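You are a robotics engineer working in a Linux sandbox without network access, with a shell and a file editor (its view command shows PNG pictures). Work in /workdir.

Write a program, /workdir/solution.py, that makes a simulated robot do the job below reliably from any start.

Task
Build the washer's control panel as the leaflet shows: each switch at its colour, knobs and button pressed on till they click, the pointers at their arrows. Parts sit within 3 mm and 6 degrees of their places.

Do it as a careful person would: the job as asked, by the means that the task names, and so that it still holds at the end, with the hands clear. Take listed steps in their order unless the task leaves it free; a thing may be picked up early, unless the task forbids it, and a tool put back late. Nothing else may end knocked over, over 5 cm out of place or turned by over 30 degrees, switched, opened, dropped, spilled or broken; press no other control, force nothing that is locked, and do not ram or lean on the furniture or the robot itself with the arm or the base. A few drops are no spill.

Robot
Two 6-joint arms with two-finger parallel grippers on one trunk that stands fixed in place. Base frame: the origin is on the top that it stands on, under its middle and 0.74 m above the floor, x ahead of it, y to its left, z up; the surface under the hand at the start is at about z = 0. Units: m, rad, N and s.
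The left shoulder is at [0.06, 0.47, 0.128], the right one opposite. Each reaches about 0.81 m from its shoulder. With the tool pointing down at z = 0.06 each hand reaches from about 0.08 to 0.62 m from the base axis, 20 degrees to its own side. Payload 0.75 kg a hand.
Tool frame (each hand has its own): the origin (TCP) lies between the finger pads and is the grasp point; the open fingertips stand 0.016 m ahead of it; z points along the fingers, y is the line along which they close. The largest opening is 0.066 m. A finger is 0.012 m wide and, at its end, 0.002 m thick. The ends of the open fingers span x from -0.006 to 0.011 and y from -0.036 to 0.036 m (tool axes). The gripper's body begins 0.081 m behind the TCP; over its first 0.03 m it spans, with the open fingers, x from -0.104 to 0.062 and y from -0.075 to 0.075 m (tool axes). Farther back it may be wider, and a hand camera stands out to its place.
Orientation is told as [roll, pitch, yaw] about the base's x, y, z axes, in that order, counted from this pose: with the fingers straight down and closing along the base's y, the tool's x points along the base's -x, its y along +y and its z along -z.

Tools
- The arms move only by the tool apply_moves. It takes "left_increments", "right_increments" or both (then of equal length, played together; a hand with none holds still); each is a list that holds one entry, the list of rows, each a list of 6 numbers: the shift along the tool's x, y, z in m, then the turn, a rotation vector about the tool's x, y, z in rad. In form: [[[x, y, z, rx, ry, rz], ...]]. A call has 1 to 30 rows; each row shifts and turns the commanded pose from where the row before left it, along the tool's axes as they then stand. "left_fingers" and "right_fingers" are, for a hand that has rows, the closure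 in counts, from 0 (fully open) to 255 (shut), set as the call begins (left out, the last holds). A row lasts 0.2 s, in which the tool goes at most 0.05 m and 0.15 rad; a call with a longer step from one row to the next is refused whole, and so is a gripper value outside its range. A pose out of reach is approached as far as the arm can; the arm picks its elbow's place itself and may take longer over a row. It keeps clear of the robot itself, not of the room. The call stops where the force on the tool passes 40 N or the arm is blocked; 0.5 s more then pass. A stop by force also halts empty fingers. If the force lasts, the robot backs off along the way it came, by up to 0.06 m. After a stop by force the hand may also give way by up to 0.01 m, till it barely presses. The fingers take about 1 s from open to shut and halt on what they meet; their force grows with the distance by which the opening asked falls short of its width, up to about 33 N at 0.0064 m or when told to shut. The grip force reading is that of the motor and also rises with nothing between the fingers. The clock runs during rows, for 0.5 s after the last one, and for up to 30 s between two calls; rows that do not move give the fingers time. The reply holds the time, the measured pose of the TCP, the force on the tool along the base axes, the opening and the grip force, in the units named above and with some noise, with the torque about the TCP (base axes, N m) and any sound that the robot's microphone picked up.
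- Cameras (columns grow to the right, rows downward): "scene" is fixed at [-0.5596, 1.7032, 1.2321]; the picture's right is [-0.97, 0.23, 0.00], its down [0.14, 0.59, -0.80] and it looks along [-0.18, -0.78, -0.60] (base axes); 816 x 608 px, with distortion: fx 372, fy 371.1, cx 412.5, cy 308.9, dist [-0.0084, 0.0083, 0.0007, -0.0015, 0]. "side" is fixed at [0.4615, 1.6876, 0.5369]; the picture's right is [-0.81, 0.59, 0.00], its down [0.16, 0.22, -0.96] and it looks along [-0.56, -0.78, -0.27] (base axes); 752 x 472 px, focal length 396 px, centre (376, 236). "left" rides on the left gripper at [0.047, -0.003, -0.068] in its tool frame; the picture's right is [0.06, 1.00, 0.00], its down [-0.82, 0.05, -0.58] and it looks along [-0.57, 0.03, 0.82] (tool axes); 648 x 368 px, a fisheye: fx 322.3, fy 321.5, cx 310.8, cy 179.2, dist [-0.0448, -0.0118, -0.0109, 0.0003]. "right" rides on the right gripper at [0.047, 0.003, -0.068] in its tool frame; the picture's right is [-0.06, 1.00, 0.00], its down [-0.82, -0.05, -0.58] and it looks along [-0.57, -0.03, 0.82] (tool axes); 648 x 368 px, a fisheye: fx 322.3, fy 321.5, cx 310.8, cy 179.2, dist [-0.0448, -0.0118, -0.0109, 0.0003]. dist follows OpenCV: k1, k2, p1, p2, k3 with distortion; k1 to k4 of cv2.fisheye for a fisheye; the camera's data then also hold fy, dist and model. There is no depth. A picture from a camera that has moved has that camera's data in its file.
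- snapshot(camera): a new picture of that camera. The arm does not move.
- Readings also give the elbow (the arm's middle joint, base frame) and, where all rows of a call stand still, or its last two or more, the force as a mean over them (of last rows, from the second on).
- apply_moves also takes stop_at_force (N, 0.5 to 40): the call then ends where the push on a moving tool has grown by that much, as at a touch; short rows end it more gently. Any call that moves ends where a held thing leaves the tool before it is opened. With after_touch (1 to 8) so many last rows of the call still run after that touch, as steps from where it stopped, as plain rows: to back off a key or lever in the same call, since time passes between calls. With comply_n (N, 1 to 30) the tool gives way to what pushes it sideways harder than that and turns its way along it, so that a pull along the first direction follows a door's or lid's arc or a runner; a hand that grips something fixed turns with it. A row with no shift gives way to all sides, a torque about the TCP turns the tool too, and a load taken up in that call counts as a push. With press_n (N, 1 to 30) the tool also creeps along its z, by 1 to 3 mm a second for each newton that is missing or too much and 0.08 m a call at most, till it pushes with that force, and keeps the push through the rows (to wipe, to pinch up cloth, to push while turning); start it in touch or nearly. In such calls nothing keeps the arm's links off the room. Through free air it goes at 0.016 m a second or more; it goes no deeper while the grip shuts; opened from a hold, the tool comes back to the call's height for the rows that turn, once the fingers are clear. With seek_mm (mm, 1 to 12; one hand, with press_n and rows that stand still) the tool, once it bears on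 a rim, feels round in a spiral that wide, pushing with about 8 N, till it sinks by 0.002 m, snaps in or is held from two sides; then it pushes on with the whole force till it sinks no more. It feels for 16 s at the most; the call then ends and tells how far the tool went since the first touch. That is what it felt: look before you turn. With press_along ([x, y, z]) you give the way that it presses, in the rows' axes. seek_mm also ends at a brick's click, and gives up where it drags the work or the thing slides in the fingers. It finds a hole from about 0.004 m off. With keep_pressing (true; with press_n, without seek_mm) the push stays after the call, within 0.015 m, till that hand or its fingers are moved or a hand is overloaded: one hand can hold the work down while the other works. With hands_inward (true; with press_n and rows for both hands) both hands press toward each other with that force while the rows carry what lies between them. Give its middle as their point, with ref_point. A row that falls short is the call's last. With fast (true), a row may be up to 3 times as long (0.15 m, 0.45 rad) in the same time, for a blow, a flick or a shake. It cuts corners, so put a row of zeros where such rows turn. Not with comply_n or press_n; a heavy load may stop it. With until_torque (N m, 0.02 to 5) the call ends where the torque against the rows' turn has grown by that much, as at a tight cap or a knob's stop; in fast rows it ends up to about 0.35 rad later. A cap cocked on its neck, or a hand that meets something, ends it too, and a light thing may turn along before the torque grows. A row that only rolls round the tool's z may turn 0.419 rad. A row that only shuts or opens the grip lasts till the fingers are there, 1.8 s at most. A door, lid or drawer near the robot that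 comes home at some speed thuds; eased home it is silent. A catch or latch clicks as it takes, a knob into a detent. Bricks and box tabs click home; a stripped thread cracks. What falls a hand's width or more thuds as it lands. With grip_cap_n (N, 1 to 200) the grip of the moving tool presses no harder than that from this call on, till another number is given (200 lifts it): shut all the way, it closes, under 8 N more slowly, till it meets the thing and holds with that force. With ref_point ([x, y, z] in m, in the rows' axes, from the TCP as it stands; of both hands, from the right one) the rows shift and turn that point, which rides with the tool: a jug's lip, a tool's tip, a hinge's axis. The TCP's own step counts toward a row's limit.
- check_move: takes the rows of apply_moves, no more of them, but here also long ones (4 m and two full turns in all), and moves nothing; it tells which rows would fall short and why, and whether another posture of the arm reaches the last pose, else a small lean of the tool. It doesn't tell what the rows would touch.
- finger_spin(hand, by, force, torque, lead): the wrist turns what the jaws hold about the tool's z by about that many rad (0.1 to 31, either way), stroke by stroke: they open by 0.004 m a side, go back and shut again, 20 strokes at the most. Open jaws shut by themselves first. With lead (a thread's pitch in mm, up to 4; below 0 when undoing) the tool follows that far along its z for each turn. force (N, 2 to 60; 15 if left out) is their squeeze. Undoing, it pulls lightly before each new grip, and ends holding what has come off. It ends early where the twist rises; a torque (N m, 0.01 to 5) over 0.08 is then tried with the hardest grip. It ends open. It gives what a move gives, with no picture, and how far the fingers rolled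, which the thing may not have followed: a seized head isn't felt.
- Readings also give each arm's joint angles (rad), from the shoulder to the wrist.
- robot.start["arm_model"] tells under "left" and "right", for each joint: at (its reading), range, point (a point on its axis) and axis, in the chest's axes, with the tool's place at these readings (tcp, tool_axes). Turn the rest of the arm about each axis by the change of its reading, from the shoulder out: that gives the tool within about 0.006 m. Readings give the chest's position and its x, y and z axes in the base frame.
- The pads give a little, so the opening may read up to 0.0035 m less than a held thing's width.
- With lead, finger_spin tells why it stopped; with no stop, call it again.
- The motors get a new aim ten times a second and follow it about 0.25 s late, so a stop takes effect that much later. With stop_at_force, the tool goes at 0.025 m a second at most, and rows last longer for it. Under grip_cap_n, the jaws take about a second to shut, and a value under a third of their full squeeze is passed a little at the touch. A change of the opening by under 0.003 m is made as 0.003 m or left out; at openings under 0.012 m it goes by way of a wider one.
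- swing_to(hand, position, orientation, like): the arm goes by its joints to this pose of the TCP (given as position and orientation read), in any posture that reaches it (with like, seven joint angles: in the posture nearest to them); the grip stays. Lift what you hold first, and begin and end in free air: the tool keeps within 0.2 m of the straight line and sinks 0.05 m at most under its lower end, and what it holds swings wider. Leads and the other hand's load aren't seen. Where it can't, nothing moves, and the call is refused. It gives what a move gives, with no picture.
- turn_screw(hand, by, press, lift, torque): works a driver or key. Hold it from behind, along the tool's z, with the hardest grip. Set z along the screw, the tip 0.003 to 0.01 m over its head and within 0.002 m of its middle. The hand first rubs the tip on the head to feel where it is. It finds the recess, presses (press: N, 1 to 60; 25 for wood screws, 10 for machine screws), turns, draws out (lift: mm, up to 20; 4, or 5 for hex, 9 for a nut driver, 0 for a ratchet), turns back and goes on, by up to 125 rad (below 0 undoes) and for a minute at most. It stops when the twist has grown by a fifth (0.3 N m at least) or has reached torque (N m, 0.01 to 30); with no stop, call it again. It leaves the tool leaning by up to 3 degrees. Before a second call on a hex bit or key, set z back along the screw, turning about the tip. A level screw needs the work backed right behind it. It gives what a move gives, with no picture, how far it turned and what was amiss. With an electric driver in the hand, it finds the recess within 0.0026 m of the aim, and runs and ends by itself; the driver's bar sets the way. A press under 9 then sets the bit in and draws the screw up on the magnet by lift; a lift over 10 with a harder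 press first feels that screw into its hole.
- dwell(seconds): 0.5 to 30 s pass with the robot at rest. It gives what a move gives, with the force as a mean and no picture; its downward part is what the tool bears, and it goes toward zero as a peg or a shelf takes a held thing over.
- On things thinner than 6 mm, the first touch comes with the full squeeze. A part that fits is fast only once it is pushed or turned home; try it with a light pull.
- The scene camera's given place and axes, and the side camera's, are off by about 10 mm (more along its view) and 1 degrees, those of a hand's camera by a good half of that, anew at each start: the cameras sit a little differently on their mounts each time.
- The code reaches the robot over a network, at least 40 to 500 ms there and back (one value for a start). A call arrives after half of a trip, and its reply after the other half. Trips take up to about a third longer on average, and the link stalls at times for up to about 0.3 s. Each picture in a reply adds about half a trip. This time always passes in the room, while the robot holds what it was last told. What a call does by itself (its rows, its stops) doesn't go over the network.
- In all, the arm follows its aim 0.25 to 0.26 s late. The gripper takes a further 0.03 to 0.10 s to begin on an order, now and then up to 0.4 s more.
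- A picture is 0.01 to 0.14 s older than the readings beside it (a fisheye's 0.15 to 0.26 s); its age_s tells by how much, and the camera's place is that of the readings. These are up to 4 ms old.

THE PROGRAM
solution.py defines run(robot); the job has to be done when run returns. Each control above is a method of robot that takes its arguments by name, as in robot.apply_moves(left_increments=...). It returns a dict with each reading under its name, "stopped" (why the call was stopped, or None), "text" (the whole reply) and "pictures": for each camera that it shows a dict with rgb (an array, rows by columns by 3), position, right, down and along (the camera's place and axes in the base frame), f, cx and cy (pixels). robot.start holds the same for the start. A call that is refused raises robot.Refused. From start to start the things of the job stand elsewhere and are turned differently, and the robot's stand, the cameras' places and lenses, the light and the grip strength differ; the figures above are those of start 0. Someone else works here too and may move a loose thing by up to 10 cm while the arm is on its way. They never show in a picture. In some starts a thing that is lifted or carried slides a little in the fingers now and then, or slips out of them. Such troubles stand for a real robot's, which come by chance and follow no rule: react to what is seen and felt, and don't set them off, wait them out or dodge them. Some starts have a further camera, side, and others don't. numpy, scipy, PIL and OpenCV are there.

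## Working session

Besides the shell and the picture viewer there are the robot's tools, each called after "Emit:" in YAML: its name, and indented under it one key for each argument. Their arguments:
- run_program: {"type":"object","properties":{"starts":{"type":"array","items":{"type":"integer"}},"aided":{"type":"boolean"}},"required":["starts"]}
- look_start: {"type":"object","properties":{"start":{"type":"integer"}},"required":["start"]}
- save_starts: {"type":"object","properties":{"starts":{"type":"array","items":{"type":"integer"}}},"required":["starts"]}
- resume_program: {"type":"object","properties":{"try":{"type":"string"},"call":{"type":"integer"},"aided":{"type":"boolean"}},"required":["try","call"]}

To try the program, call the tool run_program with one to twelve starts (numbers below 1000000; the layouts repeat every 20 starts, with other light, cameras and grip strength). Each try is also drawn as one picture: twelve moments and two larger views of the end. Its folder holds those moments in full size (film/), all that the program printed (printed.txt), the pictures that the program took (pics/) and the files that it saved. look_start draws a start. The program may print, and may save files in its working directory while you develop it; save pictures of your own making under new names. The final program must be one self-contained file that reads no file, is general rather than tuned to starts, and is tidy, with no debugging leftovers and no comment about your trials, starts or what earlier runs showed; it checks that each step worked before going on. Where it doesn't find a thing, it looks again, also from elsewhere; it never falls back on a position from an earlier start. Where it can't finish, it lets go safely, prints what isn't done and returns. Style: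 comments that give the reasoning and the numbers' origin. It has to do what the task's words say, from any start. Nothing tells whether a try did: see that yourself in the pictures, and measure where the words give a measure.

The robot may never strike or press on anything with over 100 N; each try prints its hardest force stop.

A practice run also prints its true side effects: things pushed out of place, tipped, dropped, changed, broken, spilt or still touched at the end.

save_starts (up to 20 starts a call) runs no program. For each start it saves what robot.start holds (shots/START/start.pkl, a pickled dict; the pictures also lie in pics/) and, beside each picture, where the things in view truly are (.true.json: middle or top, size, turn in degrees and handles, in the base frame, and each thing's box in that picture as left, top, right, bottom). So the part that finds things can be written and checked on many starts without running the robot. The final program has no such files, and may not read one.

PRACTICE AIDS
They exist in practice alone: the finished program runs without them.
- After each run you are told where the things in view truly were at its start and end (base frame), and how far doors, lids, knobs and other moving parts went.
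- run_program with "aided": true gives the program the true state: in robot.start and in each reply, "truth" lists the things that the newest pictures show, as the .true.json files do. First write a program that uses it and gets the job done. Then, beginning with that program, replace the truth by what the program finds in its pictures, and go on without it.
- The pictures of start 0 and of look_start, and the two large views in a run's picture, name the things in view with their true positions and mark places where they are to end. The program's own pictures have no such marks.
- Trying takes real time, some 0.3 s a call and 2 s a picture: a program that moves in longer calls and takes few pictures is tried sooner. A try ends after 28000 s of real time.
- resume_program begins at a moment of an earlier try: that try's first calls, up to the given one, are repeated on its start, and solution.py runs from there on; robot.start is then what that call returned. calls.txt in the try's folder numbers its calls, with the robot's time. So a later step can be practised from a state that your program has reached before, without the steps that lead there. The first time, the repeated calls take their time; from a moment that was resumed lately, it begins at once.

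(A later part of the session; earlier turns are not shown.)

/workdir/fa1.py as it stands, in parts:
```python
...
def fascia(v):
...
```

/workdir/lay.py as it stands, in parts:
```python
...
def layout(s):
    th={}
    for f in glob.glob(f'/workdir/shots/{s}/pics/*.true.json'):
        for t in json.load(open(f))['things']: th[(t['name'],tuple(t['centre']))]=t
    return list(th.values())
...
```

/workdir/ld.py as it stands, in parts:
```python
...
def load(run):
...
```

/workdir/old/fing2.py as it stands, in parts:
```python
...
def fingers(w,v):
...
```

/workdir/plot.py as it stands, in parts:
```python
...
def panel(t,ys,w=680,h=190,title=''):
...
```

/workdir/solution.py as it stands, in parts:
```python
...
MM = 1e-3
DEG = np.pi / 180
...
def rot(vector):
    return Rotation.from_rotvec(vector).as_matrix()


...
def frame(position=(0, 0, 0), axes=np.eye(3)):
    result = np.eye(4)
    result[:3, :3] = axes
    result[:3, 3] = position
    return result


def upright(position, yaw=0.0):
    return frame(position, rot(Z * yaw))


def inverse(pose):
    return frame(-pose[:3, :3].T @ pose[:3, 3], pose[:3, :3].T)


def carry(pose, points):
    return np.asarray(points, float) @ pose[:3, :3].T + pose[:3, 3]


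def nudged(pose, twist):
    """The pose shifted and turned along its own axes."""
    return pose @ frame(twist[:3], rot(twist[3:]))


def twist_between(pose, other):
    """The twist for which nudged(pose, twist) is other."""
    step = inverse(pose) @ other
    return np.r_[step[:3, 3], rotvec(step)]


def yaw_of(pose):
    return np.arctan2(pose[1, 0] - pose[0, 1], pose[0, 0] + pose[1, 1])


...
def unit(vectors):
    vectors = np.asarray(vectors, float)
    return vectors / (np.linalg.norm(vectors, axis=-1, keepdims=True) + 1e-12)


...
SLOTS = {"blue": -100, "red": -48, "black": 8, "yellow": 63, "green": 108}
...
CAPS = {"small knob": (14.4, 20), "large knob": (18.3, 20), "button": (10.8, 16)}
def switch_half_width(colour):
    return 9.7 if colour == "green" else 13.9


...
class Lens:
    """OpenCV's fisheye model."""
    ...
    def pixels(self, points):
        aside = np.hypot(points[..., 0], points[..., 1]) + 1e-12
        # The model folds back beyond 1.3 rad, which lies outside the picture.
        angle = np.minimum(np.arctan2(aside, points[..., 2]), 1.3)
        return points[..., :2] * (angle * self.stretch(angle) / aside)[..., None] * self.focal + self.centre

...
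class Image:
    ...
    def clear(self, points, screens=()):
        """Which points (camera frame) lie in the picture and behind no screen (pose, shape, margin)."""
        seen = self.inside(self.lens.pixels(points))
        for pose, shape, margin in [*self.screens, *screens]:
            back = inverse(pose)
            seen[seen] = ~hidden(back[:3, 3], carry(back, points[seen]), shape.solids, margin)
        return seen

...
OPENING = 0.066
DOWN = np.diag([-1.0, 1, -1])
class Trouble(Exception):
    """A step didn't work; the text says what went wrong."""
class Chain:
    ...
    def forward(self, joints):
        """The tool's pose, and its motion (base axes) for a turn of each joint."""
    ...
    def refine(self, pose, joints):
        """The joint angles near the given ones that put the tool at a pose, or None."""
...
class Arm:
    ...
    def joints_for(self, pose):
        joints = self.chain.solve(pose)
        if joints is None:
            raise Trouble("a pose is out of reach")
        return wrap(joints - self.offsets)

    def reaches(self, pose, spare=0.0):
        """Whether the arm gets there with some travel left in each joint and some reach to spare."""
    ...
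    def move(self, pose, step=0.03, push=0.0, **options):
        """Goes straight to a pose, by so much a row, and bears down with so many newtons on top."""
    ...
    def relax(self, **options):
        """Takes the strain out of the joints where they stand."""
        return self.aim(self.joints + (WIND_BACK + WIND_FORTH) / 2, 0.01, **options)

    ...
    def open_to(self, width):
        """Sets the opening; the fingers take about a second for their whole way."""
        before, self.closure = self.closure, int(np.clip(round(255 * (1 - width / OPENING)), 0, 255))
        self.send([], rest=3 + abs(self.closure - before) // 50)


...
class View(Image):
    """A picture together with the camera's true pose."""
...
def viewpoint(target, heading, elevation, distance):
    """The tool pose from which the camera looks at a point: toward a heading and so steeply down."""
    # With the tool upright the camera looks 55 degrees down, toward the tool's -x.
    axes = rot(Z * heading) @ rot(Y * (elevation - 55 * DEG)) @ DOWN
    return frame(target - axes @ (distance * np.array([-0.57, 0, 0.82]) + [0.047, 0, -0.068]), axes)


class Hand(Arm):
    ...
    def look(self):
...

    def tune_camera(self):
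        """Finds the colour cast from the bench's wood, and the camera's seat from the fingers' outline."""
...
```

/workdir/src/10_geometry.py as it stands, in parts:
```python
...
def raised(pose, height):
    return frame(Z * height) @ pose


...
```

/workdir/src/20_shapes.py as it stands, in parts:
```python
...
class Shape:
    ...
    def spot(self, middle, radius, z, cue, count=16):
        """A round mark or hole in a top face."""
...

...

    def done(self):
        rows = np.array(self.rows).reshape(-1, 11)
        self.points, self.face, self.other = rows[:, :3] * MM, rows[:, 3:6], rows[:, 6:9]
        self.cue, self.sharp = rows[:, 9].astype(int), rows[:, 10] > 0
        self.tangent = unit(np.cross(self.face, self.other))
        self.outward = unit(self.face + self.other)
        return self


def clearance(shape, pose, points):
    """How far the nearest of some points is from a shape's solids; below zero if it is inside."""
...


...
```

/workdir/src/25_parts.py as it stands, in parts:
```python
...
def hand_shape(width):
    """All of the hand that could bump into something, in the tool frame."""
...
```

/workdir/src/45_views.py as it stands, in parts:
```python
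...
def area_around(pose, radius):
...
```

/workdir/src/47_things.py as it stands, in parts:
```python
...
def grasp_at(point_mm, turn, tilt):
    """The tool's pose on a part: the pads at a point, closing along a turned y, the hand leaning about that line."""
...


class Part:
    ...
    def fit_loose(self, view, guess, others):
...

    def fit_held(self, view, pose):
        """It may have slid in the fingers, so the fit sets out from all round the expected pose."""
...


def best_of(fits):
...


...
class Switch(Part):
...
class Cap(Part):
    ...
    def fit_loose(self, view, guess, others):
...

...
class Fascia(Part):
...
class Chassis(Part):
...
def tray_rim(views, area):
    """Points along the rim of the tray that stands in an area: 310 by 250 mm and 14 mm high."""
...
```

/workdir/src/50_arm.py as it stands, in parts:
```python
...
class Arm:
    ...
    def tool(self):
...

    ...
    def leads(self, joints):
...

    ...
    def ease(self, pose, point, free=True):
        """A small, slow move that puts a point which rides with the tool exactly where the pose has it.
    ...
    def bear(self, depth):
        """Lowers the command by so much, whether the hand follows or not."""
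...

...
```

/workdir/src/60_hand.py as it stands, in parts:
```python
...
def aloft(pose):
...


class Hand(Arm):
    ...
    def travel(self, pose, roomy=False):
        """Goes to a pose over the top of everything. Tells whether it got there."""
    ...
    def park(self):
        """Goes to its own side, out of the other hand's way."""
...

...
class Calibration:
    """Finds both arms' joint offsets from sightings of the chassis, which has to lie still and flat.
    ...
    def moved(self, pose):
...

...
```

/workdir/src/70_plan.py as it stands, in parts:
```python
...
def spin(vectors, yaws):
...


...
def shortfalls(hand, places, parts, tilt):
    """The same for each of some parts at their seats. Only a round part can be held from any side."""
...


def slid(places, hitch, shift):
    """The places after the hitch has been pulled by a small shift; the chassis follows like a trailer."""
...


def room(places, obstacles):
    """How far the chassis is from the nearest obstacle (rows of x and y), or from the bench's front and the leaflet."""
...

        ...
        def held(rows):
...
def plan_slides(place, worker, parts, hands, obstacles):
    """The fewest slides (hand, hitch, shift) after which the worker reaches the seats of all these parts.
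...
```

View /workdir/v/a.png

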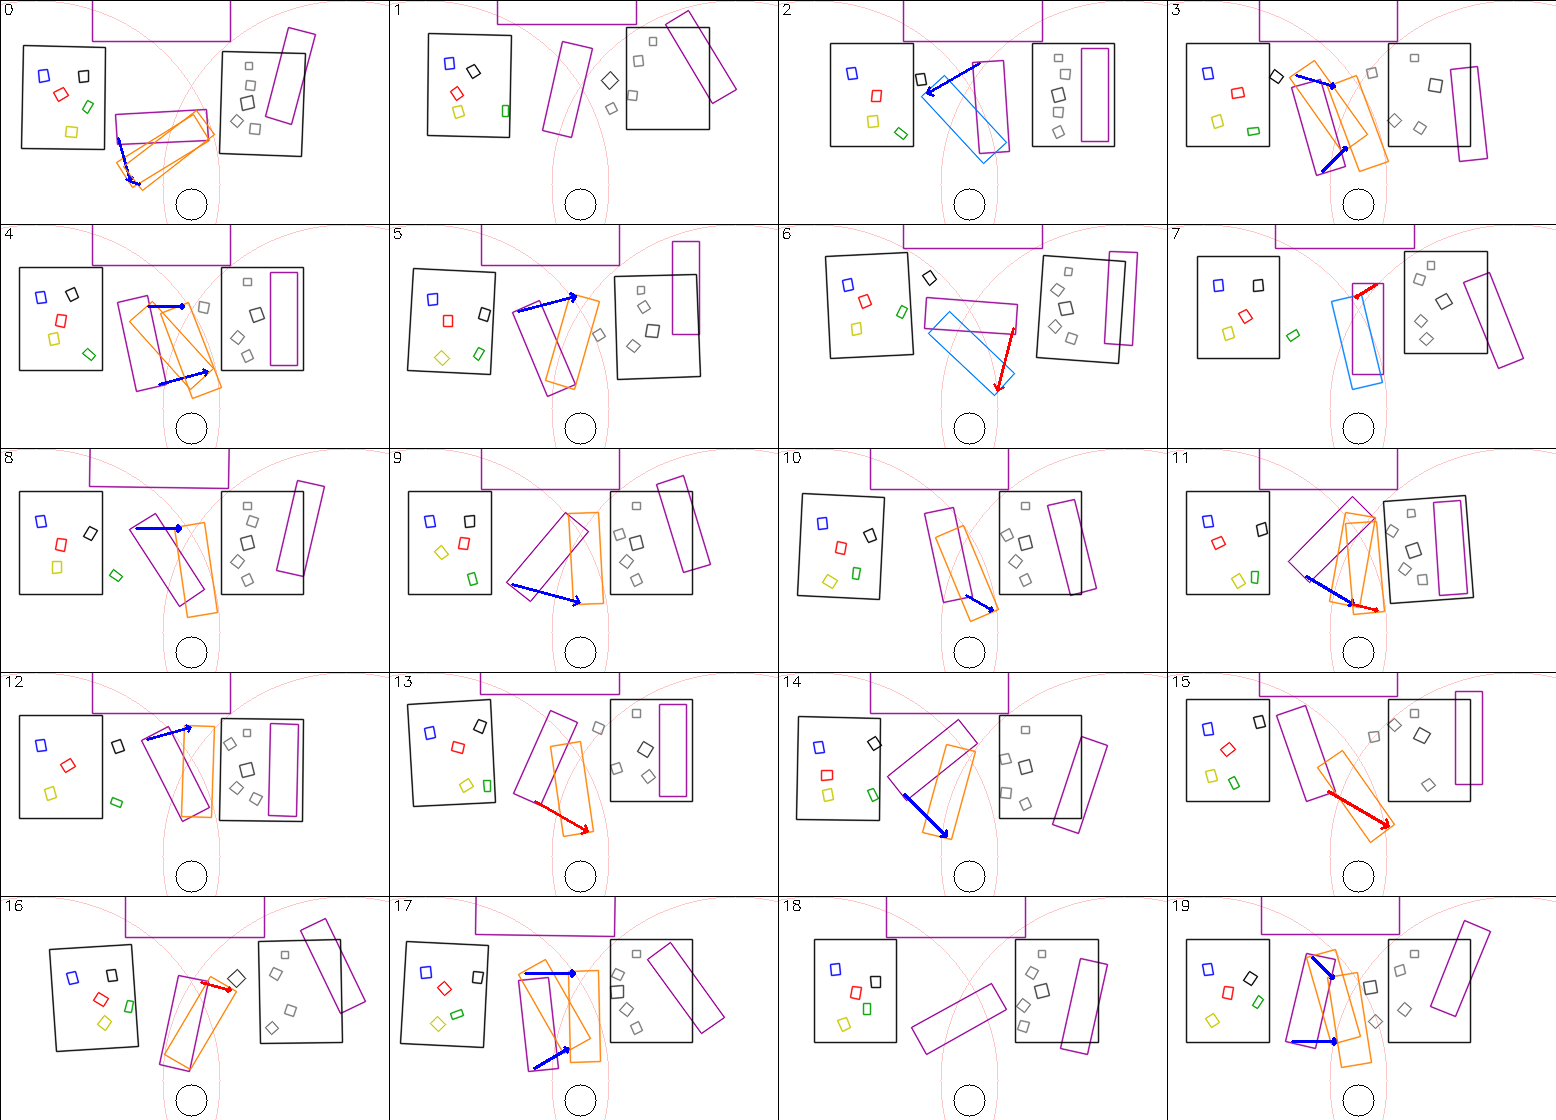

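```bash
cd /workdir && python3 - <<'E'
p='/workdir/src/20_shapes.py'; s=open(p).read()
s=s.replace('''    def done(self):''','''    def mount(self, other, offset):
        """Another shape has been put on this one at an offset (m), and hides some of it from now on."""
        self.solids += [np.c_[planes[:, :3], planes[:, 3] - planes[:, :3] @ offset] for planes in other.solids]

    def done(self):''')
open(p,'w').write(s)
E
cat > src/80_job.py <<'E'
# ---------------------------------------------------------------------------
# The job
# ---------------------------------------------------------------------------

# What the leaflet puts on each switch's shaft.
ON_SHAFTS = {"blue": "small knob", "red": "small knob", "black": "large knob", "yellow": "small knob", "green": "button"}
# The fingers open this much wider than the part that they take or let go of.
PLAY = 12 * MM
# Views of the chassis: heading (from the shoulder's), elevation, distance. Varied views calibrate best.
STUDY_VIEWS = [(0, 58, 0.25), (-55, 60, 0.2), (55, 60, 0.2), (-120, 55, 0.19), (120, 55, 0.19), (0, 75, 0.22),
               (0, 45, 0.22), (-35, 50, 0.3), (35, 50, 0.3), (0, 42, 0.33)]


def fixtures():
    """Points on the mast, on the arms' feet and on the leaflet, which leans back from x = 0.49 at the nearest."""
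    ring = np.c_[spin(X, np.arange(12) * 30 * DEG), np.zeros(12)]
    mast = [0.035 * ring + Z * z for z in np.arange(0, 0.5, 0.02)]
    feet = [0.06 * ring + [0.06, y, z] for y in (-0.47, 0.47) for z in np.arange(0, 0.2, 0.02)]
    leaflet = [[0.49 + 0.5 * z, y, z] for y in np.arange(-0.22, 0.33, 0.03) for z in np.arange(0.05, 0.28, 0.02)]
    return np.concatenate([*mast, *feet, leaflet])


def survey_poses(hand):
    """From these the camera sees its half of the bench, in three strips between the fingers."""
    return [viewpoint([x, y * hand.sign, 0], 0, 75 * DEG, 0.3) for x, y in [(0.3, 0.42), (0.3, 0.25), (0.26, 0.08)]]


def good(fit, least=GOOD_MATCH):
    return fit is not None and fit.worth > least


class Job:
    def __init__(self, robot):
        self.left, self.right = self.hands = [Hand(robot, side) for side in ("left", "right")]
        self.calibration = Calibration(self.hands)
        self.chassis, self.fascia = Chassis(), Fascia()
        self.switches = [Switch(colour) for colour in SLOTS]
        self.caps = [Cap(kind, colour) for colour, kind in ON_SHAFTS.items()]
        self.parts = [self.chassis, *self.switches, self.fascia, *self.caps]
        self.fixtures, self.rims = fixtures(), np.zeros((0, 3))

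    def do(self):
        self.survey()
        self.bring_chassis(self.left, self.switches)
        for switch in self.switches:
            self.install(self.left, switch)
        self.bring_chassis(self.right, [self.fascia, *self.caps])
        for part in [self.fascia, *self.caps]:
            self.install(self.right, part)

    # -- What is where ------------------------------------------------------

    def use(self, hand):
        for other in self.hands:
            if other is not hand:
                other.park()

    def others(self, part):
        """The other things that stand on the bench; what is fitted to the chassis counts as one with it."""
        return [other for other in self.parts if other is not part and other.pose is not None
                and (other is self.chassis or not other.fitted)]

    def obstacles(self, but=None):
        return np.concatenate([self.fixtures, self.rims] + [carry(part.pose, part.shape.points[::2]) for part in self.parts
                                                            if part is not but and part.pose is not None])

    def set_chassis(self, pose):
        for part in self.parts:
            if part.fitted:
                part.pose = pose @ part.seat

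    def survey(self):
        """Looks over the whole bench, calibrates both hands on the chassis, and finds trays and parts."""
        views = {}
        for hand in self.hands:
            self.use(hand)
            if not any(hand.travel(pose) and hand.tune_camera() for pose in survey_poses(hand)):
                raise Trouble(f"the {hand.side} camera doesn't show its fingers")
            views[hand] = [hand.look() for pose in survey_poses(hand) if hand.travel(pose)]
            for view in views[hand]:
                self.sight_chassis(view, BENCH)
            if self.chassis.pose is None:
                self.search(hand, self.chassis)
            self.study(hand, 6)
        for hand in self.hands:
            for view in views[hand]:
                view.place()
            sides = np.sort(np.array([0.15, 0.5]) * hand.sign)
            self.rims = np.concatenate([self.rims, tray_rim(views[hand], np.array([[0.22, 0.48], sides]).T)])
        # Large things come first, so that no part of them is taken for a small one.
        for part in [self.fascia, *self.switches, *sorted(self.caps, key=lambda cap: cap.name)]:
            hand = self.left if part in self.switches else self.right
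            fit = best_of(fit for view in views[hand] for fit in part.spot(view, BENCH, self.others(part)))
            part.pose = fit.place if good(fit, 0.4) else None
            note_part("surveyed", part, fit)  # dev

    def sight_chassis(self, view, area):
        """Tells whether a view shows the chassis. If so, it adds to the calibration."""
        view.place()
        fits = self.chassis.spot(view, area, [])
        if self.chassis.pose is not None:
            fits.append(self.chassis.fit_loose(view, self.chassis.pose, []))
        fit = best_of(fits)
        note("sight", view.hand.side, fit and fit.match, fit and fit.size)  # dev
        # A sighting needs about a third of the chassis in view.
        if not good(fit, 0.55) or fit.size < 70:
            return False
        self.set_chassis(self.calibration.add(fit))
        note_part("sighted", self.chassis, None)  # dev
        return True

    def study(self, hand, count):
        """Takes so many sightings of the chassis, from different sides."""
        self.use(hand)
        hand.open_to(OPENING)
        taken = 0
        for turn, elevation, distance in STUDY_VIEWS:
            middle = self.chassis.pose[:3, 3]
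            heading = np.arctan2(*(middle - hand.chain.shoulder)[1::-1]) + turn * DEG
            pose = viewpoint(middle, heading, elevation * DEG, distance)
            if hand.reaches(pose) and clearance(hand_shape(OPENING), pose, self.obstacles()) > 0.02 and hand.travel(pose):
                taken += self.sight_chassis(hand.look(), area_around(self.chassis.pose, 0.15))
            if taken == count:
                return
        if not taken:
            self.search(hand, self.chassis)

    def search(self, hand, part):
        """Looks for a thing from above its last place, then all over the bench."""
        self.use(hand)
        hand.open_to(OPENING)
        targets = [] if part.pose is None else [part.pose[:3, 3] * [1, 1, 0]]
        targets += [np.array([x, y * hand.sign, 0]) for x in (0.36, 0.2) for y in (0.4, 0.25, 0.1, -0.05)]
        for turn in (0, 70, -70):
            for target in targets:
                heading = np.arctan2(*(target - hand.chain.shoulder)[1::-1]) + turn * DEG
                poses = [viewpoint(target, heading, elevation * DEG, 0.24) for elevation in (75, 60, 45)]
                pose = next((pose for pose in poses if hand.reaches(pose)
                             and clearance(hand_shape(OPENING), pose, self.obstacles(part)) > 0.02), None)
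                if pose is None or not hand.travel(pose):
                    continue
                view = hand.look()
                if part is self.chassis:
                    if self.sight_chassis(view, BENCH):
                        return
                    continue
                fit = best_of(part.spot(view, BENCH, self.others(part)))
                note_part("searched", part, fit)  # dev
                if good(fit):
                    part.pose = fit.place
                    return
        raise Trouble(f"the {part.name} is nowhere to be seen")

    # -- Sliding the chassis ------------------------------------------------

    def bring_chassis(self, worker, parts):
        """Slides the chassis, if need be, till the worker reaches the seats of these parts."""
        for slides in range(8):
            place = np.r_[self.chassis.pose[:2, 3], yaw_of(self.chassis.pose)]
            if shortfalls(worker, place[None], parts, TILTS.max()).max() < 0:
                if slides:
                    self.study(worker, 3)
                return
            loose = [carry(part.pose, part.shape.points[::12]) for part in self.others(self.chassis)]
            points = np.concatenate([self.fixtures[:12], self.rims[::3], *loose])[:, :2]
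            miss, plan = plan_slides(place, worker, parts, self.hands, points[np.abs(points[:, 1]) < 0.35])
            note("plan", miss, [(hand.side, hitch * 1e3, shift * 1e3) for hand, hitch, shift in plan])  # dev
            if not plan:
                break
            try:
                self.slide(*plan[0])
            except Trouble as trouble:
                print("Sliding the chassis:", trouble)
                self.let_go(plan[0][0])
            self.study(plan[0][0], 1)
        raise Trouble(f"the chassis can't be brought within the {worker.side} hand's reach")

    def slide(self, hand, hitch, shift):
        def path():
            count = round(np.linalg.norm(shift) / STRIDE)
            start = np.r_[self.chassis.pose[:2, 3], yaw_of(self.chassis.pose)][None]
            places = accumulate(range(count), lambda rows, _: slid(rows, hitch, shift / count), initial=start)
            return [upright([*rows[0, :2], 0], rows[0, 2]) for rows in places]

        self.use(hand)
        width = self.chassis.width + PLAY
        grasps = [grasp_at(hitch / MM, turn * DEG, tilt) for turn in (90, -90) for tilt in TILTS]
        grasp = self.choose_grasp(hand, grasps, path()[::-3] + path()[:1], width, self.chassis)
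        hand.open_to(OPENING)
        hand.travel(aloft(self.chassis.pose @ grasp))
        before = self.chassis.pose
        self.check_panel(hand.look())
        if np.abs(carry(before, ENDS) - carry(self.chassis.pose, ENDS)).max() > 0.01:
            raise Trouble("it has been moved")
        self.take_hold(hand, self.chassis, grasp)
        poses = [pose @ grasp for pose in path()]
        for pose in poses[::-2][-2::-1]:
            if not hand.move(pose, 8 * MM, free=False):
                raise Trouble("it is stuck")
            note("  sliding", tw(twist_between(pose, hand.tool)), hand.force, hand.width * 1e3)  # dev
        # The soft arm trails its command under the load, so the command has to go beyond the end.
        beyond = np.zeros(3)
        for _ in range(3):
            short = (poses[-1] - hand.tool)[:3, 3] * [1, 1, 0]
            if np.linalg.norm(short) > 4 * MM:
                beyond += 0.8 * short
                hand.move(frame(beyond) @ poses[-1], 8 * MM, free=False)
                note("  beyond", tw(twist_between(poses[-1], hand.tool)), hand.force, hand.width * 1e3)  # dev
        self.set_chassis(path()[-1])
        self.calibration.moved(self.chassis.pose)
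        self.let_go(hand)

    # -- Taking and letting go ----------------------------------------------

    def choose_grasp(self, hand, grasps, poses, width, part):
        """The grasp that suits best at all these poses of a part: least stretch and lean, and most room."""
        obstacles, shape = self.obstacles(part), hand_shape(width)
        if part is self.chassis:
            obstacles = np.concatenate([self.fixtures, self.rims])
        ranked = []
        for grasp in grasps:
            tools = np.array(poses) @ grasp
            stretch = hand.stretch(tools).max()
            # Leaning the camera down gives a flatter, poorer view than leaning it up.
            tilt = np.arcsin(grasp[2, 0]) / TILTS.max()
            ranked.append(((max(stretch - EASY_STRETCH, 0) / 0.03) ** 2 + tilt ** 2 * (1 if tilt > 0 else 1.7), grasp))
        best = (np.inf, None)
        for cost, grasp in sorted(ranked, key=lambda pair: pair[0]):
            if cost >= best[0]:
                break
            tools = [pose @ grasp for pose in poses]
            ends = tools[0], tools[-1]
            if not (all(hand.reaches(tool, WORK_STRETCH + 0.02) for tool in tools)
                    and all(hand.reaches(aloft(tool), MOST_STRETCH + 0.008) for tool in ends)):
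                continue
            rolls = [hand.joints_for(tool)[5] for tool in tools]
            if part is self.chassis and np.abs(np.diff(rolls)).max() > 2:
                continue
            gap = min(clearance(shape, tool, obstacles) for tool in tools)
            cost += (max(7 * MM - gap, 0) / (3 * MM)) ** 2 + 0.1 * np.ptp(rolls) + 0.05 * np.abs(rolls).max()
            if cost < best[0]:
                best = (cost, grasp)
                detail = (np.arcsin(grasp[2, 0]) / DEG, gap * 1e3, np.array(rolls)[[0, -1]], hand.stretch(np.array(ends)) * 1e3)  # dev
        if best[1] is None:
            raise Trouble(f"the {hand.side} hand can't get at the {part.name}")
        note("grasp", part.name, "cost", best[0], "tilt/gap/rolls/stretch", *detail)  # dev
        return best[1]

    def take_hold(self, hand, part, grasp):
        """Goes down from above a part and shuts the fingers on it."""
        target = part.pose @ grasp
        hand.open_to(part.width + PLAY)
        hand.move(raised(target, 0.025), 0.015)
        for height in (15 * MM, 7 * MM, 2.5 * MM, 0):
            pose = raised(target, height)
            hand.ease(pose, carry(pose, PAD), free=height > 5 * MM)
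            if hand.tool[2, 3] > pose[2, 3] + 4 * MM:
                raise Trouble("the fingers came down on something")
        note("  at grasp", tw(twist_between(target, hand.tool)))  # dev
        hand.open_to(0)
        note("  closed", hand.width * 1e3, tw(twist_between(target, hand.tool)))  # dev
        self.check_hold(hand, part)

    def check_hold(self, hand, part):
        # The pads give by up to 3.5 mm.
        if not -3.5 * MM < hand.width - part.width < 2 * MM:
            raise Trouble(f"the {part.name} isn't in the fingers")

    def let_go(self, hand):
        """Opens a little, without a jerk from the strained joints, and lifts the hand clear."""
        hand.relax()
        hand.open_to(min(hand.width + PLAY - 2 * MM, OPENING))
        hand.move(raised(hand.tool, 0.02), 6 * MM, free=False)
        hand.move(aloft(hand.tool), 0.02)
        hand.open_to(OPENING)

    def pick(self, hand, part):
        """Takes a loose part so that it can be brought to its seat. Gives its pose in the tool frame."""
        if part.pose is None:
            self.search(hand, part)
        for _ in range(5):
            grasp = self.choose_grasp(hand, part.grasps, [part.pose, self.chassis.pose @ part.seat], part.width + PLAY, part)
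            hand.open_to(OPENING)
            hand.travel(raised(part.pose @ grasp, 0.05))
            view, others = hand.look(), self.others(part)
            fit = best_of([part.fit_loose(view, part.pose, others), *part.spot(view, area_around(part.pose, 0.03), others)])
            note_part("hover", part, fit)  # dev
            if not good(fit):
                self.search(hand, part)
                continue
            change, part.pose = twist_between(part.pose, fit.place), fit.place
            # Otherwise the grasp was chosen for another pose, and the view was a poor one.
            if np.linalg.norm(change[:3]) < 0.01 and np.linalg.norm(change[3:]) < 15 * DEG:
                self.take_hold(hand, part, grasp)
                return inverse(grasp)
        raise Trouble(f"the {part.name} couldn't be made out")

    # -- Fitting --------------------------------------------------------------

    def check_panel(self, view, held=()):
        """Brings the panel's pose up to date from a close view of its topmost plate."""
        plate = self.fascia if self.fascia.fitted else self.chassis
        starts = [frame(shift * MM) @ plate.pose for shift in (0 * Z, 3 * X, -3 * X, 3 * Y, -3 * Y)]
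        fit = best_of(view.fit(plate.shape, plate.pose, [3, 3, 0.7], [0.2, 0.2, 1], 3, held, start) for start in starts)
        note_part("panel", plate, fit)  # dev
        if good(fit, 0.45):
            self.set_chassis(fit.place @ inverse(plate.seat))
        return good(fit, 0.45)

    def install(self, hand, part):
        self.use(hand)
        for _ in range(4):
            try:
                if part is self.fascia:
                    self.preview(hand)
                self.insert(hand, part, self.pick(hand, part))
                self.let_go(hand)
                self.confirm(hand, part)
                return
            except Trouble as trouble:
                print(f"Fitting the {part.name}:", trouble)
                note("TROUBLE", part.name, trouble)  # dev
                self.let_go(hand)
        raise Trouble(f"the {part.name} couldn't be fitted")

    def preview(self, hand):
        """A held fascia hides the chassis. So the hand looks first, from where it is going to be."""
        if self.fascia.pose is None:
            self.search(hand, self.fascia)
        seat = self.chassis.pose @ self.fascia.seat
        grasp = self.choose_grasp(hand, self.fascia.grasps, [self.fascia.pose, seat], self.fascia.width + PLAY, self.fascia)
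        hand.open_to(OPENING)
        hand.travel(raised(seat @ grasp, 0.03))
        if not self.check_panel(hand.look()):
            self.study(hand, 2)

    def insert(self, hand, part, grip):
        """Brings a held part to its seat. If it lands on the rim, it is lifted, seen anew and aimed a little aside."""
        hover = 0.03 if part is self.fascia else part.rim + 0.014
        hand.travel(raised(self.chassis.pose @ part.seat, hover) @ inverse(grip), roomy=part is self.fascia)
        for aside in [0 * X, 0 * X, X, -X, Y, -Y]:
            self.check_hold(hand, part)
            view = hand.look()
            fit = part.fit_held(view, hand.tool @ grip)
            note_part("held", part, fit, tw(twist_between(hand.tool @ grip, fit.place)))  # dev
            if good(fit, 0.3):
                part.pose, grip = fit.place, inverse(hand.tool) @ fit.place
            if part is not self.fascia:
                self.check_panel(view, [part])
            seat = self.chassis.pose @ part.seat
            if self.lower(hand, part, grip, seat @ frame(0.9 * MM * aside)):
                return
            hand.relax()
            hand.move(raised(hand.tool, hover - ((hand.tool @ grip) - seat)[2, 3]), 6 * MM, free=False)
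        raise Trouble("it doesn't go in")

    def lower(self, hand, part, grip, seat):
        """Lowers a held part in small steps, as far as it goes. Tells whether it is home."""
        def offset():
            return twist_between(seat, hand.tool @ grip)

        def step(level, free):
            pose = raised(seat, level)
            if not hand.ease(pose @ inverse(grip), pose[:3, 3], free):
                self.check_hold(hand, part)
            note("  z", level * 1e3, tw(offset()), hand.force, hand.width * 1e3, hand.heard)  # dev

        level = max(offset()[2] - 3 * MM, part.rim + 8 * MM)
        hand.move(raised(seat, level) @ inverse(grip), 6 * MM)
        # Each step down is also a chance to aim better. They get shorter till the aim is good.
        for _ in range(12):
            above = level - part.rim
            if above < 4 * MM and np.hypot(*offset()[:2]) < 0.35 * MM and abs(offset()[5]) < 0.3 * DEG:
                break
            level -= np.clip((above - 2 * MM) / 2.5, 0.3 * MM, 3 * MM)
            step(level, True)
        hand.heard = ""
        # The arm pushes with about 2 N for each millimetre that it stays behind.
        while offset()[2] - level < 2.5 * MM and level > -7 * MM:
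            level -= 2 * MM
            step(level, False)
        if offset()[2] > (4 * MM if isinstance(part, Cap) else 2.2 * MM):
            return False
        if isinstance(part, Cap):
            self.press(hand)
        return True

    def press(self, hand):
        """Pushes on, 3 N at a time, till the click. Tells whether it came."""
        start = hand.tool[2, 3]
        # A knob clicks at about 15 N, within 1.5 mm. If the hand sinks farther, the fingers are sliding down it.
        for _ in range(16):
            if "snap" in hand.heard or hand.force[2] > 30 or hand.tool[2, 3] < start - 4 * MM or not hand.bear(1.5 * MM):
                break
            note("  press", (hand.tool[2, 3] - start) * 1e3, hand.force, hand.width * 1e3, hand.heard)  # dev
        return "snap" in hand.heard

    def confirm(self, hand, part):
        """Checks by eye that a part sits in its place, and counts it to the panel."""
        view = hand.look()
        seat = self.chassis.pose @ part.seat
        fit = part.fit_held(view, seat)
        part.pose, offset = fit.place, twist_between(seat, fit.place)
        note_part("CONFIRM", part, fit, tw(offset), hand.heard)  # dev
        if not good(fit, 0.35) or np.linalg.norm(offset[:3]) > 3 * MM or np.linalg.norm(offset[3:]) > 5 * DEG:
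            raise Trouble("it doesn't sit in its place")
        part.fitted = True
        for plate in (self.chassis, self.fascia):
            if plate is not part:
                plate.shape.mount(part.shape, (part.seat - plate.seat)[:3, 3])


def run(robot):
    robot = Recorder(robot)  # dev
    job = Job(robot)
    try:
        job.do()
    except Trouble as trouble:
        print("Stopped:", trouble)
    for hand in job.hands:
        hand.park()
    missing = [part.name for part in job.parts if not part.fitted]
    print("Not fitted: " + ", ".join(missing) if missing else "The panel is built.")
    robot.save()  # dev
E
cat > exp/log.py <<'E'


import pickle, time, traceback
np.set_printoptions(precision=1, suppress=True, linewidth=200)
REC = None
NOTES = None
def note(*a):
    global NOTES
    if NOTES is None: NOTES = open('notes.txt', 'w')
    print('[%d %.0f]' % (len(REC.log) - 1, REC.t) if REC else '', *['%.2f' % x if isinstance(x, float) else x for x in a], file=NOTES, flush=True)
def tw(t): return np.r_[t[:3] / MM, t[3:] / DEG]
def tpose(t):
    if 'fascia' in t['name']: return frame(t['centre'], rot(Z * t['yaw'] * DEG) @ rot(-X * t['tilt'] * DEG)) @ frame([0, 0, -0.0105])
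    return upright([t['centre'][0], t['centre'][1], t['foot_top_z'][0]], t['yaw'] * DEG) @ frame([0, -0.0052 if 'switch' in t['name'] else 0, 0])
def note_part(what, part, fit, *more):
    pose = part.pose if fit is None else fit.place
    if pose is None: return note(what, part.name, 'NOT FOUND')
    T = [t for t in REC.known() if part.name in t['name'] and 'tray' not in t['name']]
    t = min(T, key=lambda t: np.linalg.norm(tpose(t)[:3, 3] - pose[:3, 3]), default=None)
    note(what, part.name, *(['w%.2f n%d' % (fit.worth, fit.size)] if fit else []), (pose[:3, 3] * 1e3).round().astype(int), round(yaw_of(pose) / DEG),
         *(['err', tw(twist_between(tpose(t), pose)), 'tilt%d' % t['tilt']] if t else []), *more)
def note_move(arm, pose, step, free):
    REC.log[-1]['goal'] = (arm.side, pose, arm.tool, step, free, arm.learned.copy())


class Recorder:
    """Wraps the robot and keeps every reply."""
    def __init__(s, robot):
        global REC; REC = s
        s._robot = robot; s.start = robot.start; s.Refused = robot.Refused; s.log = []; s.tag = ''; s.t = 0; s.truth = []; s.old = {}; s.t0 = time.time()
        s.rec('start', {}, robot.start)
    def known(s): return [t for ts in s.old.values() for t in ts]
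    def rec(s, name, kw, r):
        d = {k: v for k, v in r.items() if k != 'pictures'}; s.t = r.get('time_s', s.t)
        if r.get('truth'):
            s.truth = r['truth']
            for n in {t['name'] for t in s.truth}:
                new = [t for t in s.truth if t['name'] == n]
                s.old[n] = new + ([t for t in s.old.get(n, []) if all(np.linalg.norm(np.subtract(t['centre'], u['centre'])) > 0.02 for u in new)] if n == 'small knob' and len(new) < 3 else [])
        d['pictures'] = {c: {**{k: v for k, v in p.items() if k != 'rgb'}, 'png': cv2.imencode('.jpg', np.ascontiguousarray(p['rgb']), [cv2.IMWRITE_JPEG_QUALITY, 98, cv2.IMWRITE_JPEG_SAMPLING_FACTOR, cv2.IMWRITE_JPEG_SAMPLING_FACTOR_444])[1].tobytes()} for c, p in r.get('pictures', {}).items()}
        s.log.append(dict(name=name, kw=kw, r=d, tag=s.tag))
        if r.get('heard'): note('HEARD', r['heard'])
    def __getattr__(s, name):
        def call(**kw):
            r = getattr(s._robot, name)(**kw); s.rec('snap' if name == 'snapshot' else name, kw, r); return r
        return call
    def save(s):
        pickle.dump(s.log, open('log.pkl', 'wb')); note('real', time.time() - s.t0, 'cpu', time.process_time())


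_view_init = View.__init__
def _init(self, picture, hand):
    _view_init(self, picture, hand)
    REC.log[-1]['view'] = dict(side=hand.side, base_cam=self.base_cam, cam_tool=hand.cam_tool, width=hand.width, balance=hand.balance, joints=hand.joints)
View.__init__ = _init
_run = run
def run(robot):
    try: _run(robot)
    except Exception:
        print(traceback.format_exc()[-900:]); note('CRASH', traceback.format_exc()); REC.save()
E
cat > build.py <<'E'
"""build.py [final]: joins the sources into solution.py"""
import glob,sys
s=''.join(open(f).read().rstrip('\n')+'\n\n\n' for f in sorted(glob.glob('/workdir/src/*.py'))).rstrip('\n')+'\n'
if 'final' in sys.argv: s=''.join(l for l in s.splitlines(True) if not l.rstrip().endswith('# dev'))
else: s+=open('/workdir/exp/log.py').read()
open('/workdir/solution.py','w').write(s)
E
python3 build.py && python3 -m pyflakes solution.py 2>&1 | head; cat > sim.py <<'E'
"""A rough stand-in: soft joints, parts that follow the fingers, and crude rendered pictures. Catches slips of the pen."""
import pickle,sys,json,glob,os
exec(open('/workdir/solution.py').read())
sys.path.insert(0,'/workdir'); import lay
COL=dict(blue=(30,60,150),red=(160,30,30),black=(25,25,25),yellow=(190,160,30),green=(40,120,50))
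def faces(lo,hi):
    b=np.array([lo,hi],float)*MM; F=[]
    for a in range(3):
        for i in(0,1):
            q=np.zeros((4,3)); q[:,a]=b[i,a]; q[:,(a+1)%3]=b[[0,1,1,0],(a+1)%3]; q[:,(a+2)%3]=b[[0,0,1,1],(a+2)%3]; F.append((q,np.eye(3)[a]*(2*i-1)))
    return F
def cyl(c,r,z0,z1,r1=None):
    A=np.arange(25)*15*DEG; ring=lambda r,z:np.c_[c[0]+r*np.cos(A),c[1]+r*np.sin(A),np.full(25,z)]*MM
    a,b=ring(r,z0),ring(r1 or r,z1)
    return [(np.array([a[i],a[i+1],b[i+1],b[i]]),unit([np.cos(A[i]+.13),np.sin(A[i]+.13),1. if r1 else 0])) for i in range(24)]+[(b[:24],Z)]
def flat(P,z): return [(np.c_[np.array(P,float),np.full(len(P),z)]*MM,Z)]
def mesh(n):
    if 'tray' in n: return [(faces((-124,-154,0),(124,154,4)),(150,143,116))]
    if 'switch' in n:
        c=n.split()[0]; h=switch_half_width(c)
        return [(faces((-6.2,11.7,2),(6.2,22.2,2.8)),(190,160,50)),(faces((-h,-11.7,0),(h,11.7,22.3)),COL[c]),(cyl((0,0),4.3,22.3,29.4),(120,110,70)),(cyl((0,0),2.9,29.4,42),(170,170,170))]
    if 'chassis' in n:
        M=[(faces((-138,-45.8,0),(138,45.8,7)),(95,98,104))]
        for c,x in SLOTS.items():
            h=switch_half_width(c)+.4; M.append((flat([(x-h,-39.9),(x+h,-39.9),(x+h,-22),(x-h,-22)],7),COL[c]))
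            h+=3.4; M+=[(flat([(x-h,-15.7),(x+h,-15.7),(x+h,15.7),(x-h,15.7)],15),(150,150,155)),(flat([(x-h+2.5,-13),(x+h-2.5,-13),(x+h-2.5,13),(x-h+2.5,13)],15),(80,82,88))]
        for s in(-1,1): M+=[(faces((s*132.5-5.2,-39.7,7),(s*132.5+5.2,39.7,34)),(110,114,125)),(cyl((s*132,0),3,34,42),(60,60,60))]
        return M
    if 'fascia' in n:
        M=[(faces((-139.8,-41.8,0),(139.8,41.8,3)),(150,155,170))]
        for c,x in SLOTS.items():
            M.append((cyl((x,0),5.15,3,3)[-1:],(30,30,30)))
            if c!='green': M.append((flat([(x,21),(x+3.9,28.3),(x-3.9,28.3)],3),(30,120,125)))
        return M+[(cyl((s*132,0),3.2,3,3)[-1:],(30,30,30)) for s in(-1,1)]+[(faces((-139.8,36,3),(139.8,41.8,21)),(150,155,170))]
    r,h=CAPS[[k for k in CAPS if k in n][0]]; col=(30,120,125) if 'button' in n else (125,130,142)
    return [(cyl((0,0),r,0,h-3)[:-1]+cyl((0,0),r,h-3,h-1,r-2),col)]+([] if 'button' in n else [(flat([(-1.5,1),(1.5,1),(1.5,r-1),(-1.5,r-1)],h-.7),(30,120,125))])
class Fake:
    class Refused(Exception): pass
    def __init__(s,st):
        s.start=pickle.load(open(f'/workdir/shots/{st}/start.pkl','rb')); s.start['truth']=lay.layout(st); s.t=0
        s.things=[dict(name=t['name'],T=tpose(t),mesh=mesh(t['name']),on=None) for t in s.start['truth'] if any(k in t['name'] for k in('tray','switch','knob','button','chassis','fascia'))]
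        s.r={k:v for k,v in s.start.items() if k!='truth'}; s.arms={h:Hand(s,h) for h in('left','right')}; s.held={}; s.pics=0
        for a in s.arms.values(): a.cmd=a.chain.forward(a.aim)
    def apply_moves(s,**kw):
        out={}
        for h,a in s.arms.items():
            rows=kw.get(h+'_increments',[[]])[0]; assert len(rows)<=30; s.t+=.2*len(rows)+.4
            if rows:
                a.width=OPENING*(1-kw[h+'_fingers']/255)
                if h in s.held and a.width>s.held[h][2]:
                    t=s.held.pop(h)[0]
                    if 'chassis' not in t['name']: t['on']=inverse(s.chassis()['T'])@t['T']
                if h not in s.held and a.width<.001:
                    for t in s.things:
                        n=t['name']; p=carry(inverse(t['T'])@a.tool,PAD)
                        w=.0104 if 'chassis' in n and abs(abs(p[0])-.1325)<.006 else .0058 if 'fascia' in n and abs(p[1]-.039)<.006 and p[2]<.02 and abs(p[0])<.1 else None
                        if np.hypot(*p[:2])<.005 and p[2]<.024 and 'tray' not in n and 'chassis' not in n and 'fascia' not in n: w=.0234 if 'switch' in n else 2*MM*CAPS[[k for k in CAPS if k in n][0]][0]
                        if w: s.held[h]=(t,inverse(a.tool)@t['T'],w); t['on']=None
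                if h in s.held: a.width=s.held[h][2]-.0005
            for r in rows:
                assert np.linalg.norm(r[:3])<=0.05 and np.linalg.norm(r[3:])<=0.15,r
                a.cmd=nudged(a.cmd,np.array(r)); q=a.chain.refine(a.cmd,a.joints)
                if q is None or np.any(q<a.chain.limits[:,0]) or np.any(q>a.chain.limits[:,1]): note('OUT OF REACH',h,q); continue
                b,f=a.leads(a.joints)*1.1; a.joints=np.clip(a.joints,q-f,q-b)
                if h in s.held:
                    t,g,w=s.held[h]; T=a.tool@g; n=t['name']; c=s.chassis()['T']; p=(inverse(c)@T)[:3,3]
                    if 'chassis' in n: T=upright(T[:3,3]*[1,1,0],yaw_of(T))
                    else:
                        z=.007 if 'switch' in n else .034 if 'fascia' in n else .038
                        if abs(p[0])<.13 and abs(p[1])<.02 and p[2]<z:
                            if p[2]<z-.006 and z>.035: out['heard']='snap'
                            a.joints=a.chain.refine(raised(a.tool,z-p[2]),a.joints); T=a.tool@g
                    t['T']=T
            T=a.tool
            s.r[h+'_position']=T[:3,3]; s.r[h+'_orientation']=Rotation.from_matrix(T[:3,:3]@DOWN).as_euler('xyz'); s.r[h+'_joint angles']=np.insert(a.joints,2,0); s.r[h+'_gripper_width']=a.width
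        for t in s.things:
            if t['on'] is not None: t['T']=s.chassis()['T']@t['on']
        return {**s.r,'pictures':{},'stopped':None,'time_s':s.t,**out}
    def chassis(s): return [t for t in s.things if 'chassis' in t['name']][0]
    def snapshot(s,camera):
        a=s.arms[camera]; p=dict(s.start['pictures'][camera]); L=Lens(p); C=a.cam_tool@inverse(a.tool); im=np.zeros((368,648,3),np.uint8); im[:]=(157,140,113); s.pics+=1
        def poly(P,col):
            P=np.concatenate([np.linspace(u,v,2+int(np.linalg.norm(u-v)/.006))[:-1] for u,v in zip(P,np.roll(P,-1,0))])
            if P[:,2].max()>0.02: cv2.fillPoly(im,[(L.pixels(P)*16).round().astype(np.int32)],tuple(map(float,col)),cv2.LINE_AA,4)
        for t in sorted(s.things,key=lambda t:-1 if 'tray' in t['name'] else t['T'][2,3]):
            T=C@t['T']
            for F,col in t['mesh']:
                for q,n in F:
                    q=carry(T,q)
                    if (T[:3,:3]@n)@q[0]<0: poly(q,np.array(col)*(0.75+0.25*(t['T'][:3,:3]@n)@[.4,.25,1]))
        for sd in(-1,1): poly(carry(a.cam_tool,np.array([(x-.7,sd*(a.width/MM/2+y),z) for x,y,z in((-1,-.26,16),(9.26,-.26,16),(9.26,2.25,16),(16.4,16.85,-19),(10,40,-45),(-25,40,-55),(-25,6.4,-55),(-18.3,4.63,-34))])*MM),(15,15,15))
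        p['rgb']=im
        truth=[dict(name=t['name'],centre=(t['T']@frame([0,.0052 if 'switch' in t['name'] else 0,.0105 if 'fascia' in t['name'] else 0]))[:3,3].tolist(),yaw=yaw_of(t['T'])/DEG,tilt=0,foot_top_z=[t['T'][2,3],0]) for t in s.things]
        return dict(text='',pictures={camera:p},truth=truth,stopped=None)
os.makedirs('/tmp/sim'+sys.argv[1],exist_ok=True); os.chdir('/tmp/sim'+sys.argv[1])
f=Fake(int(sys.argv[1])); run(f); print(sys.argv[1],'time',f.t,'pictures',f.pics,'cpu',time.process_time())
E
time python3 sim.py 4; grep -v "  z \|calibrated\|sight" /tmp/sim4/notes.txt | cut -c1-190 | head -60
```

```text
python3.13: No module named pyflakes
Fitting the small knob: it doesn't sit in its place
The panel is built.
4 time 1019.9999999999956 pictures 62 cpu 87.826968399
[3 6] fingers left 0.90 [-0.3  0.1  1.5 -0.2  0.  -0.1] [ 99.9 100.  100.4]
[34 66] fingers right 0.90 [-0.4  0.   1.6 -0.2 -0.1 -0.1] [ 99.9 100.  100.4]
[55 101] tray [(array([322.5, 392.5]), np.float64(0.0))]
[55 101] tray [(array([ 332.5, -215. ]), np.float64(0.0))]
[55 101] surveyed fascia w0.90 n306 [ 332 -280   17] 0 err [ 0.4  1.3  2.9 -2.2  0.3  0.3] tilt0
[55 101] surveyed blue switch w0.62 n39 [391 455   3] -85 err [ 0.6 -0.5 -1.1 -0.1 -0.4 -2.9] tilt0
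[55 101] surveyed red switch w0.57 n42 [322 395   3] -100 err [ 0.  -0.3 -1.2  0.  -0.   0.3] tilt0
[55 101] surveyed black switch w0.62 n50 [411 363   3] 114 err [ 0.3  1.1 -1.   0.2 -0.2 -1.2] tilt0
[55 101] surveyed yellow switch w0.58 n39 [267 416   3] -78 err [ 0.4  0.7 -1.5 -0.4 -0.   2.9] tilt0
[55 101] surveyed green switch w0.69 n45 [221 305   3] -39 err [ 0.2 -0.3 -0.5 -0.3 -0.7 -1. ] tilt0
[55 101] surveyed button w0.59 n34 [ 446 -168    3] 0 err [-2.2  1.9 -0.9  0.2 -0.3 89.7] tilt0
[55 101] surveyed large knob w0.75 n65 [ 345 -198    6] -69 err [-1.   0.6  2.3  0.6 -0.1  2.8] tilt0
[55 101] surveyed small knob w0.77 n60 [364 -36   5] 169 err [ 3.5 -0.1  4.9 -0.2  0.4 -1. ] tilt0
[55 101] surveyed small knob w0.72 n61 [ 277 -139    5] -133 err [-1.3 -0.   0.7  0.2  0.1 -2.9] tilt0
[55 101] surveyed small knob w0.70 n40 [ 221 -169    3] -71 err [-0.3  0.8 -1.2 -0.2 -0.1 -6. ] tilt0
[56 105] grasp blue switch cost 1.73 tilt/gap/rolls/stretch 0.00 3.50 [-1.4  1.5] [347.7 371.1]
[60 112] hover blue switch w0.82 n108 [391 455   6] -82 err [ 0.1 -0.6  2.1 -0.4 -0.1 -0.1] tilt0
[66 123]   at grasp [ 0.  0. -0. -0. -0.  0.]
[67 125]   closed 22.90 [ 0.  0. -0. -0. -0.  0.]
[73 140] held blue switch w0.77 n90 [160 129  27] 12 err [-1.4  0.2  0.3  0.2  0.2 -0. ] tilt0 [ 0.4  0.  -1.7  0.2  0.2  0.1]
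[73 140] panel chassis w0.70 n291 [257 150   0] 12 err [-1.1 -0.2 -0.   0.1 -0.  -0.2] tilt0
[90 167] CONFIRM blue switch w0.81 n101 [159 129   9] 12 err [-1.6 -0.   2.1  0.  -0.2 -0.2] tilt0 [-0.2 -0.2  2.2 -0.1 -0.2 -0.2] 
[90 167] grasp red switch cost 1.71 tilt/gap/rolls/stretch 0.00 3.50 [-1.5  1.3] [291.  379.2]
[97 183] hover red switch w0.81 n105 [321 395   6] -100 err [ 0.1 -0.4  1.7 -0.1  0.2 -0.1] tilt0
[103 194]   at grasp [ 0. -0. -0. -0. -0. -0.]
[104 196]   closed 22.90 [ 0. -0. -0. -0. -0. -0.]
[108 206] held red switch w0.78 n90 [210 140  28] 12 err [-1.5 -0.   0.3 -0.  -0.   0. ] tilt0 [ 0.3 -0.1 -1.  -0.2  0.   0.1]
[108 206] panel chassis w0.69 n256 [257 150   0] 12 err [-1.3 -0.1  0.1  0.2  0.  -0.1] tilt0
[125 233] CONFIRM red switch w0.82 n103 [209 139  10] 12 err [-1.9 -0.2  2.6  0.1 -0.   0.1] tilt0 [-0.4 -0.3  2.5 -0.1 -0.   0.1] 
[125 233] grasp black switch cost 1.56 tilt/gap/rolls/stretch 0.00 3.50 [-0.9 -1.9] [383.5 393.2]
[130 242] hover black switch w0.80 n105 [411 363   6] 115 err [ 0.   0.9  1.8 -0.1 -0.1 -0.1] tilt0
[136 253]   at grasp [-0.  0. -0. -0. -0. -0.]
[137 255]   closed 22.90 [-0.  0. -0. -0. -0. -0.]
[141 264] held black switch w0.72 n85 [264 151  28] 12 err [-0.9 -0.1  0.2  0.2  0.3 -0.4] tilt0 [-0.4  0.2 -1.5  0.1  0.3 -0.3]
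[141 264] panel chassis w0.68 n194 [257 150   0] 12 err [-1.  -0.1 -0.   0.2 -0.1 -0. ] tilt0
[158 291] CONFIRM black switch w0.72 n91 [266 151   9] 12 err [-0.3 -0.1  2.2  0.1 -0.5 -0.1] tilt0 [ 0.7 -0.1  2.2 -0.1 -0.5  0.3] 
[158 291] grasp yellow switch cost 1.63 tilt/gap/rolls/stretch 0.00 3.50 [-1.1  1.1] [239.3 417.6]
[163 300] hover yellow switch w0.81 n105 [265 416   6] -81 err [-0.2 -0.6  2.1 -0.3 -0.1 -0.4] tilt0
[169 311]   at grasp [ 0. -0. -0. -0. -0.  0.]
[170 313]   closed 22.90 [ 0. -0. -0. -0. -0.  0.]
[174 322] held yellow switch w0.75 n88 [319 163  28] 12 err [-1.4 -0.4  0.2  0.2  0.1  0. ] tilt0 [ 0.3 -0.  -1.2 -0.   0.2  0.5]
[174 322] panel chassis w0.66 n132 [257 150   0] 12 err [-1.3 -0.1 -0.1  0.2  0.  -0.3] tilt0
[191 349] CONFIRM yellow switch w0.80 n100 [318 162   9] 11 err [-1.9 -0.5  2.3  0.3  0.  -0.4] tilt0 [-0.4 -0.2  2.5  0.1 -0.  -0.4] 
[191 349] grasp green switch cost 1.50 tilt/gap/rolls/stretch 0.00 3.50 [0.1 1. ] [252.9 440.5]
[196 357] hover green switch w0.80 n105 [220 305   6] -38 err [-1.  -0.7  2.4 -0.2 -0.1 -0.1] tilt0
[202 368]   at grasp [ 0.  0. -0.  0. -0.  0.]
[203 370]   closed 22.90 [ 0.  0. -0.  0. -0.  0.]
[207 377] held green switch w0.75 n86 [363 172  28] 12 err [-1.7 -0.6  0.6  0.3  0.2  0.1] tilt0 [ 0.   0.  -1.1  0.1  0.1  0.2]
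[207 377] panel chassis w0.73 n134 [257 150   0] 12 err [-0.8 -0.3 -0.1  0.3  0.1 -0.1] tilt0
[224 403] CONFIRM green switch w0.80 n101 [363 172   9] 12 err [-2.  -0.7  2.4  0.2  0.1 -0.1] tilt0 [-0.2 -0.2  2.6 -0.1  0.1 -0.2] 
[224 403] plan 0.00 [('left', array([132.5,  27. ,  26. ]), array([  60. , -103.9])), ('right', array([-132.5,  -27. ,   26. ]), array([ -50.5, -188.4]))]
[224 403] grasp chassis cost 1.09 tilt/gap/rolls/stretch -17.00 8.37 [-1.3 -1. ] [513.9 386.7]
[228 411] panel chassis w0.68 n245 [257 150   0] 12 err [-0.8  0.2  0.4  0.2  0.   0.1] tilt0
[234 422]   at grasp [-0. -0. -0. -0. -0.  0.]
[235 424]   closed 9.90 [-0. -0. -0. -0. -0.  0.]
[236 426]   sliding [ 0. -0.  0.  0.  0. -0.] [-0.2  0.3 -0.7] 9.90
[237 428]   sliding [ 0.  -0.   0.1  0.   0.  -0. ] [-0.2  0.3 -0.7] 9.90
[238 430]   sliding [ 0.1 -0.   0.1  0.   0.  -0. ] [-0.2  0.3 -0.7] 9.90
[239 433]   sliding [ 0.1 -0.   0.2  0.   0.  -0. ] [-0.2  0.3 -0.7] 9.90
[250 453] plan 0.00 [('right', array([-132.5,  -27. ,   26. ]), array([ -50.5, -188.4]))]
real	1m20.183s
user	1m27.694s
sys	0m0.414s
```

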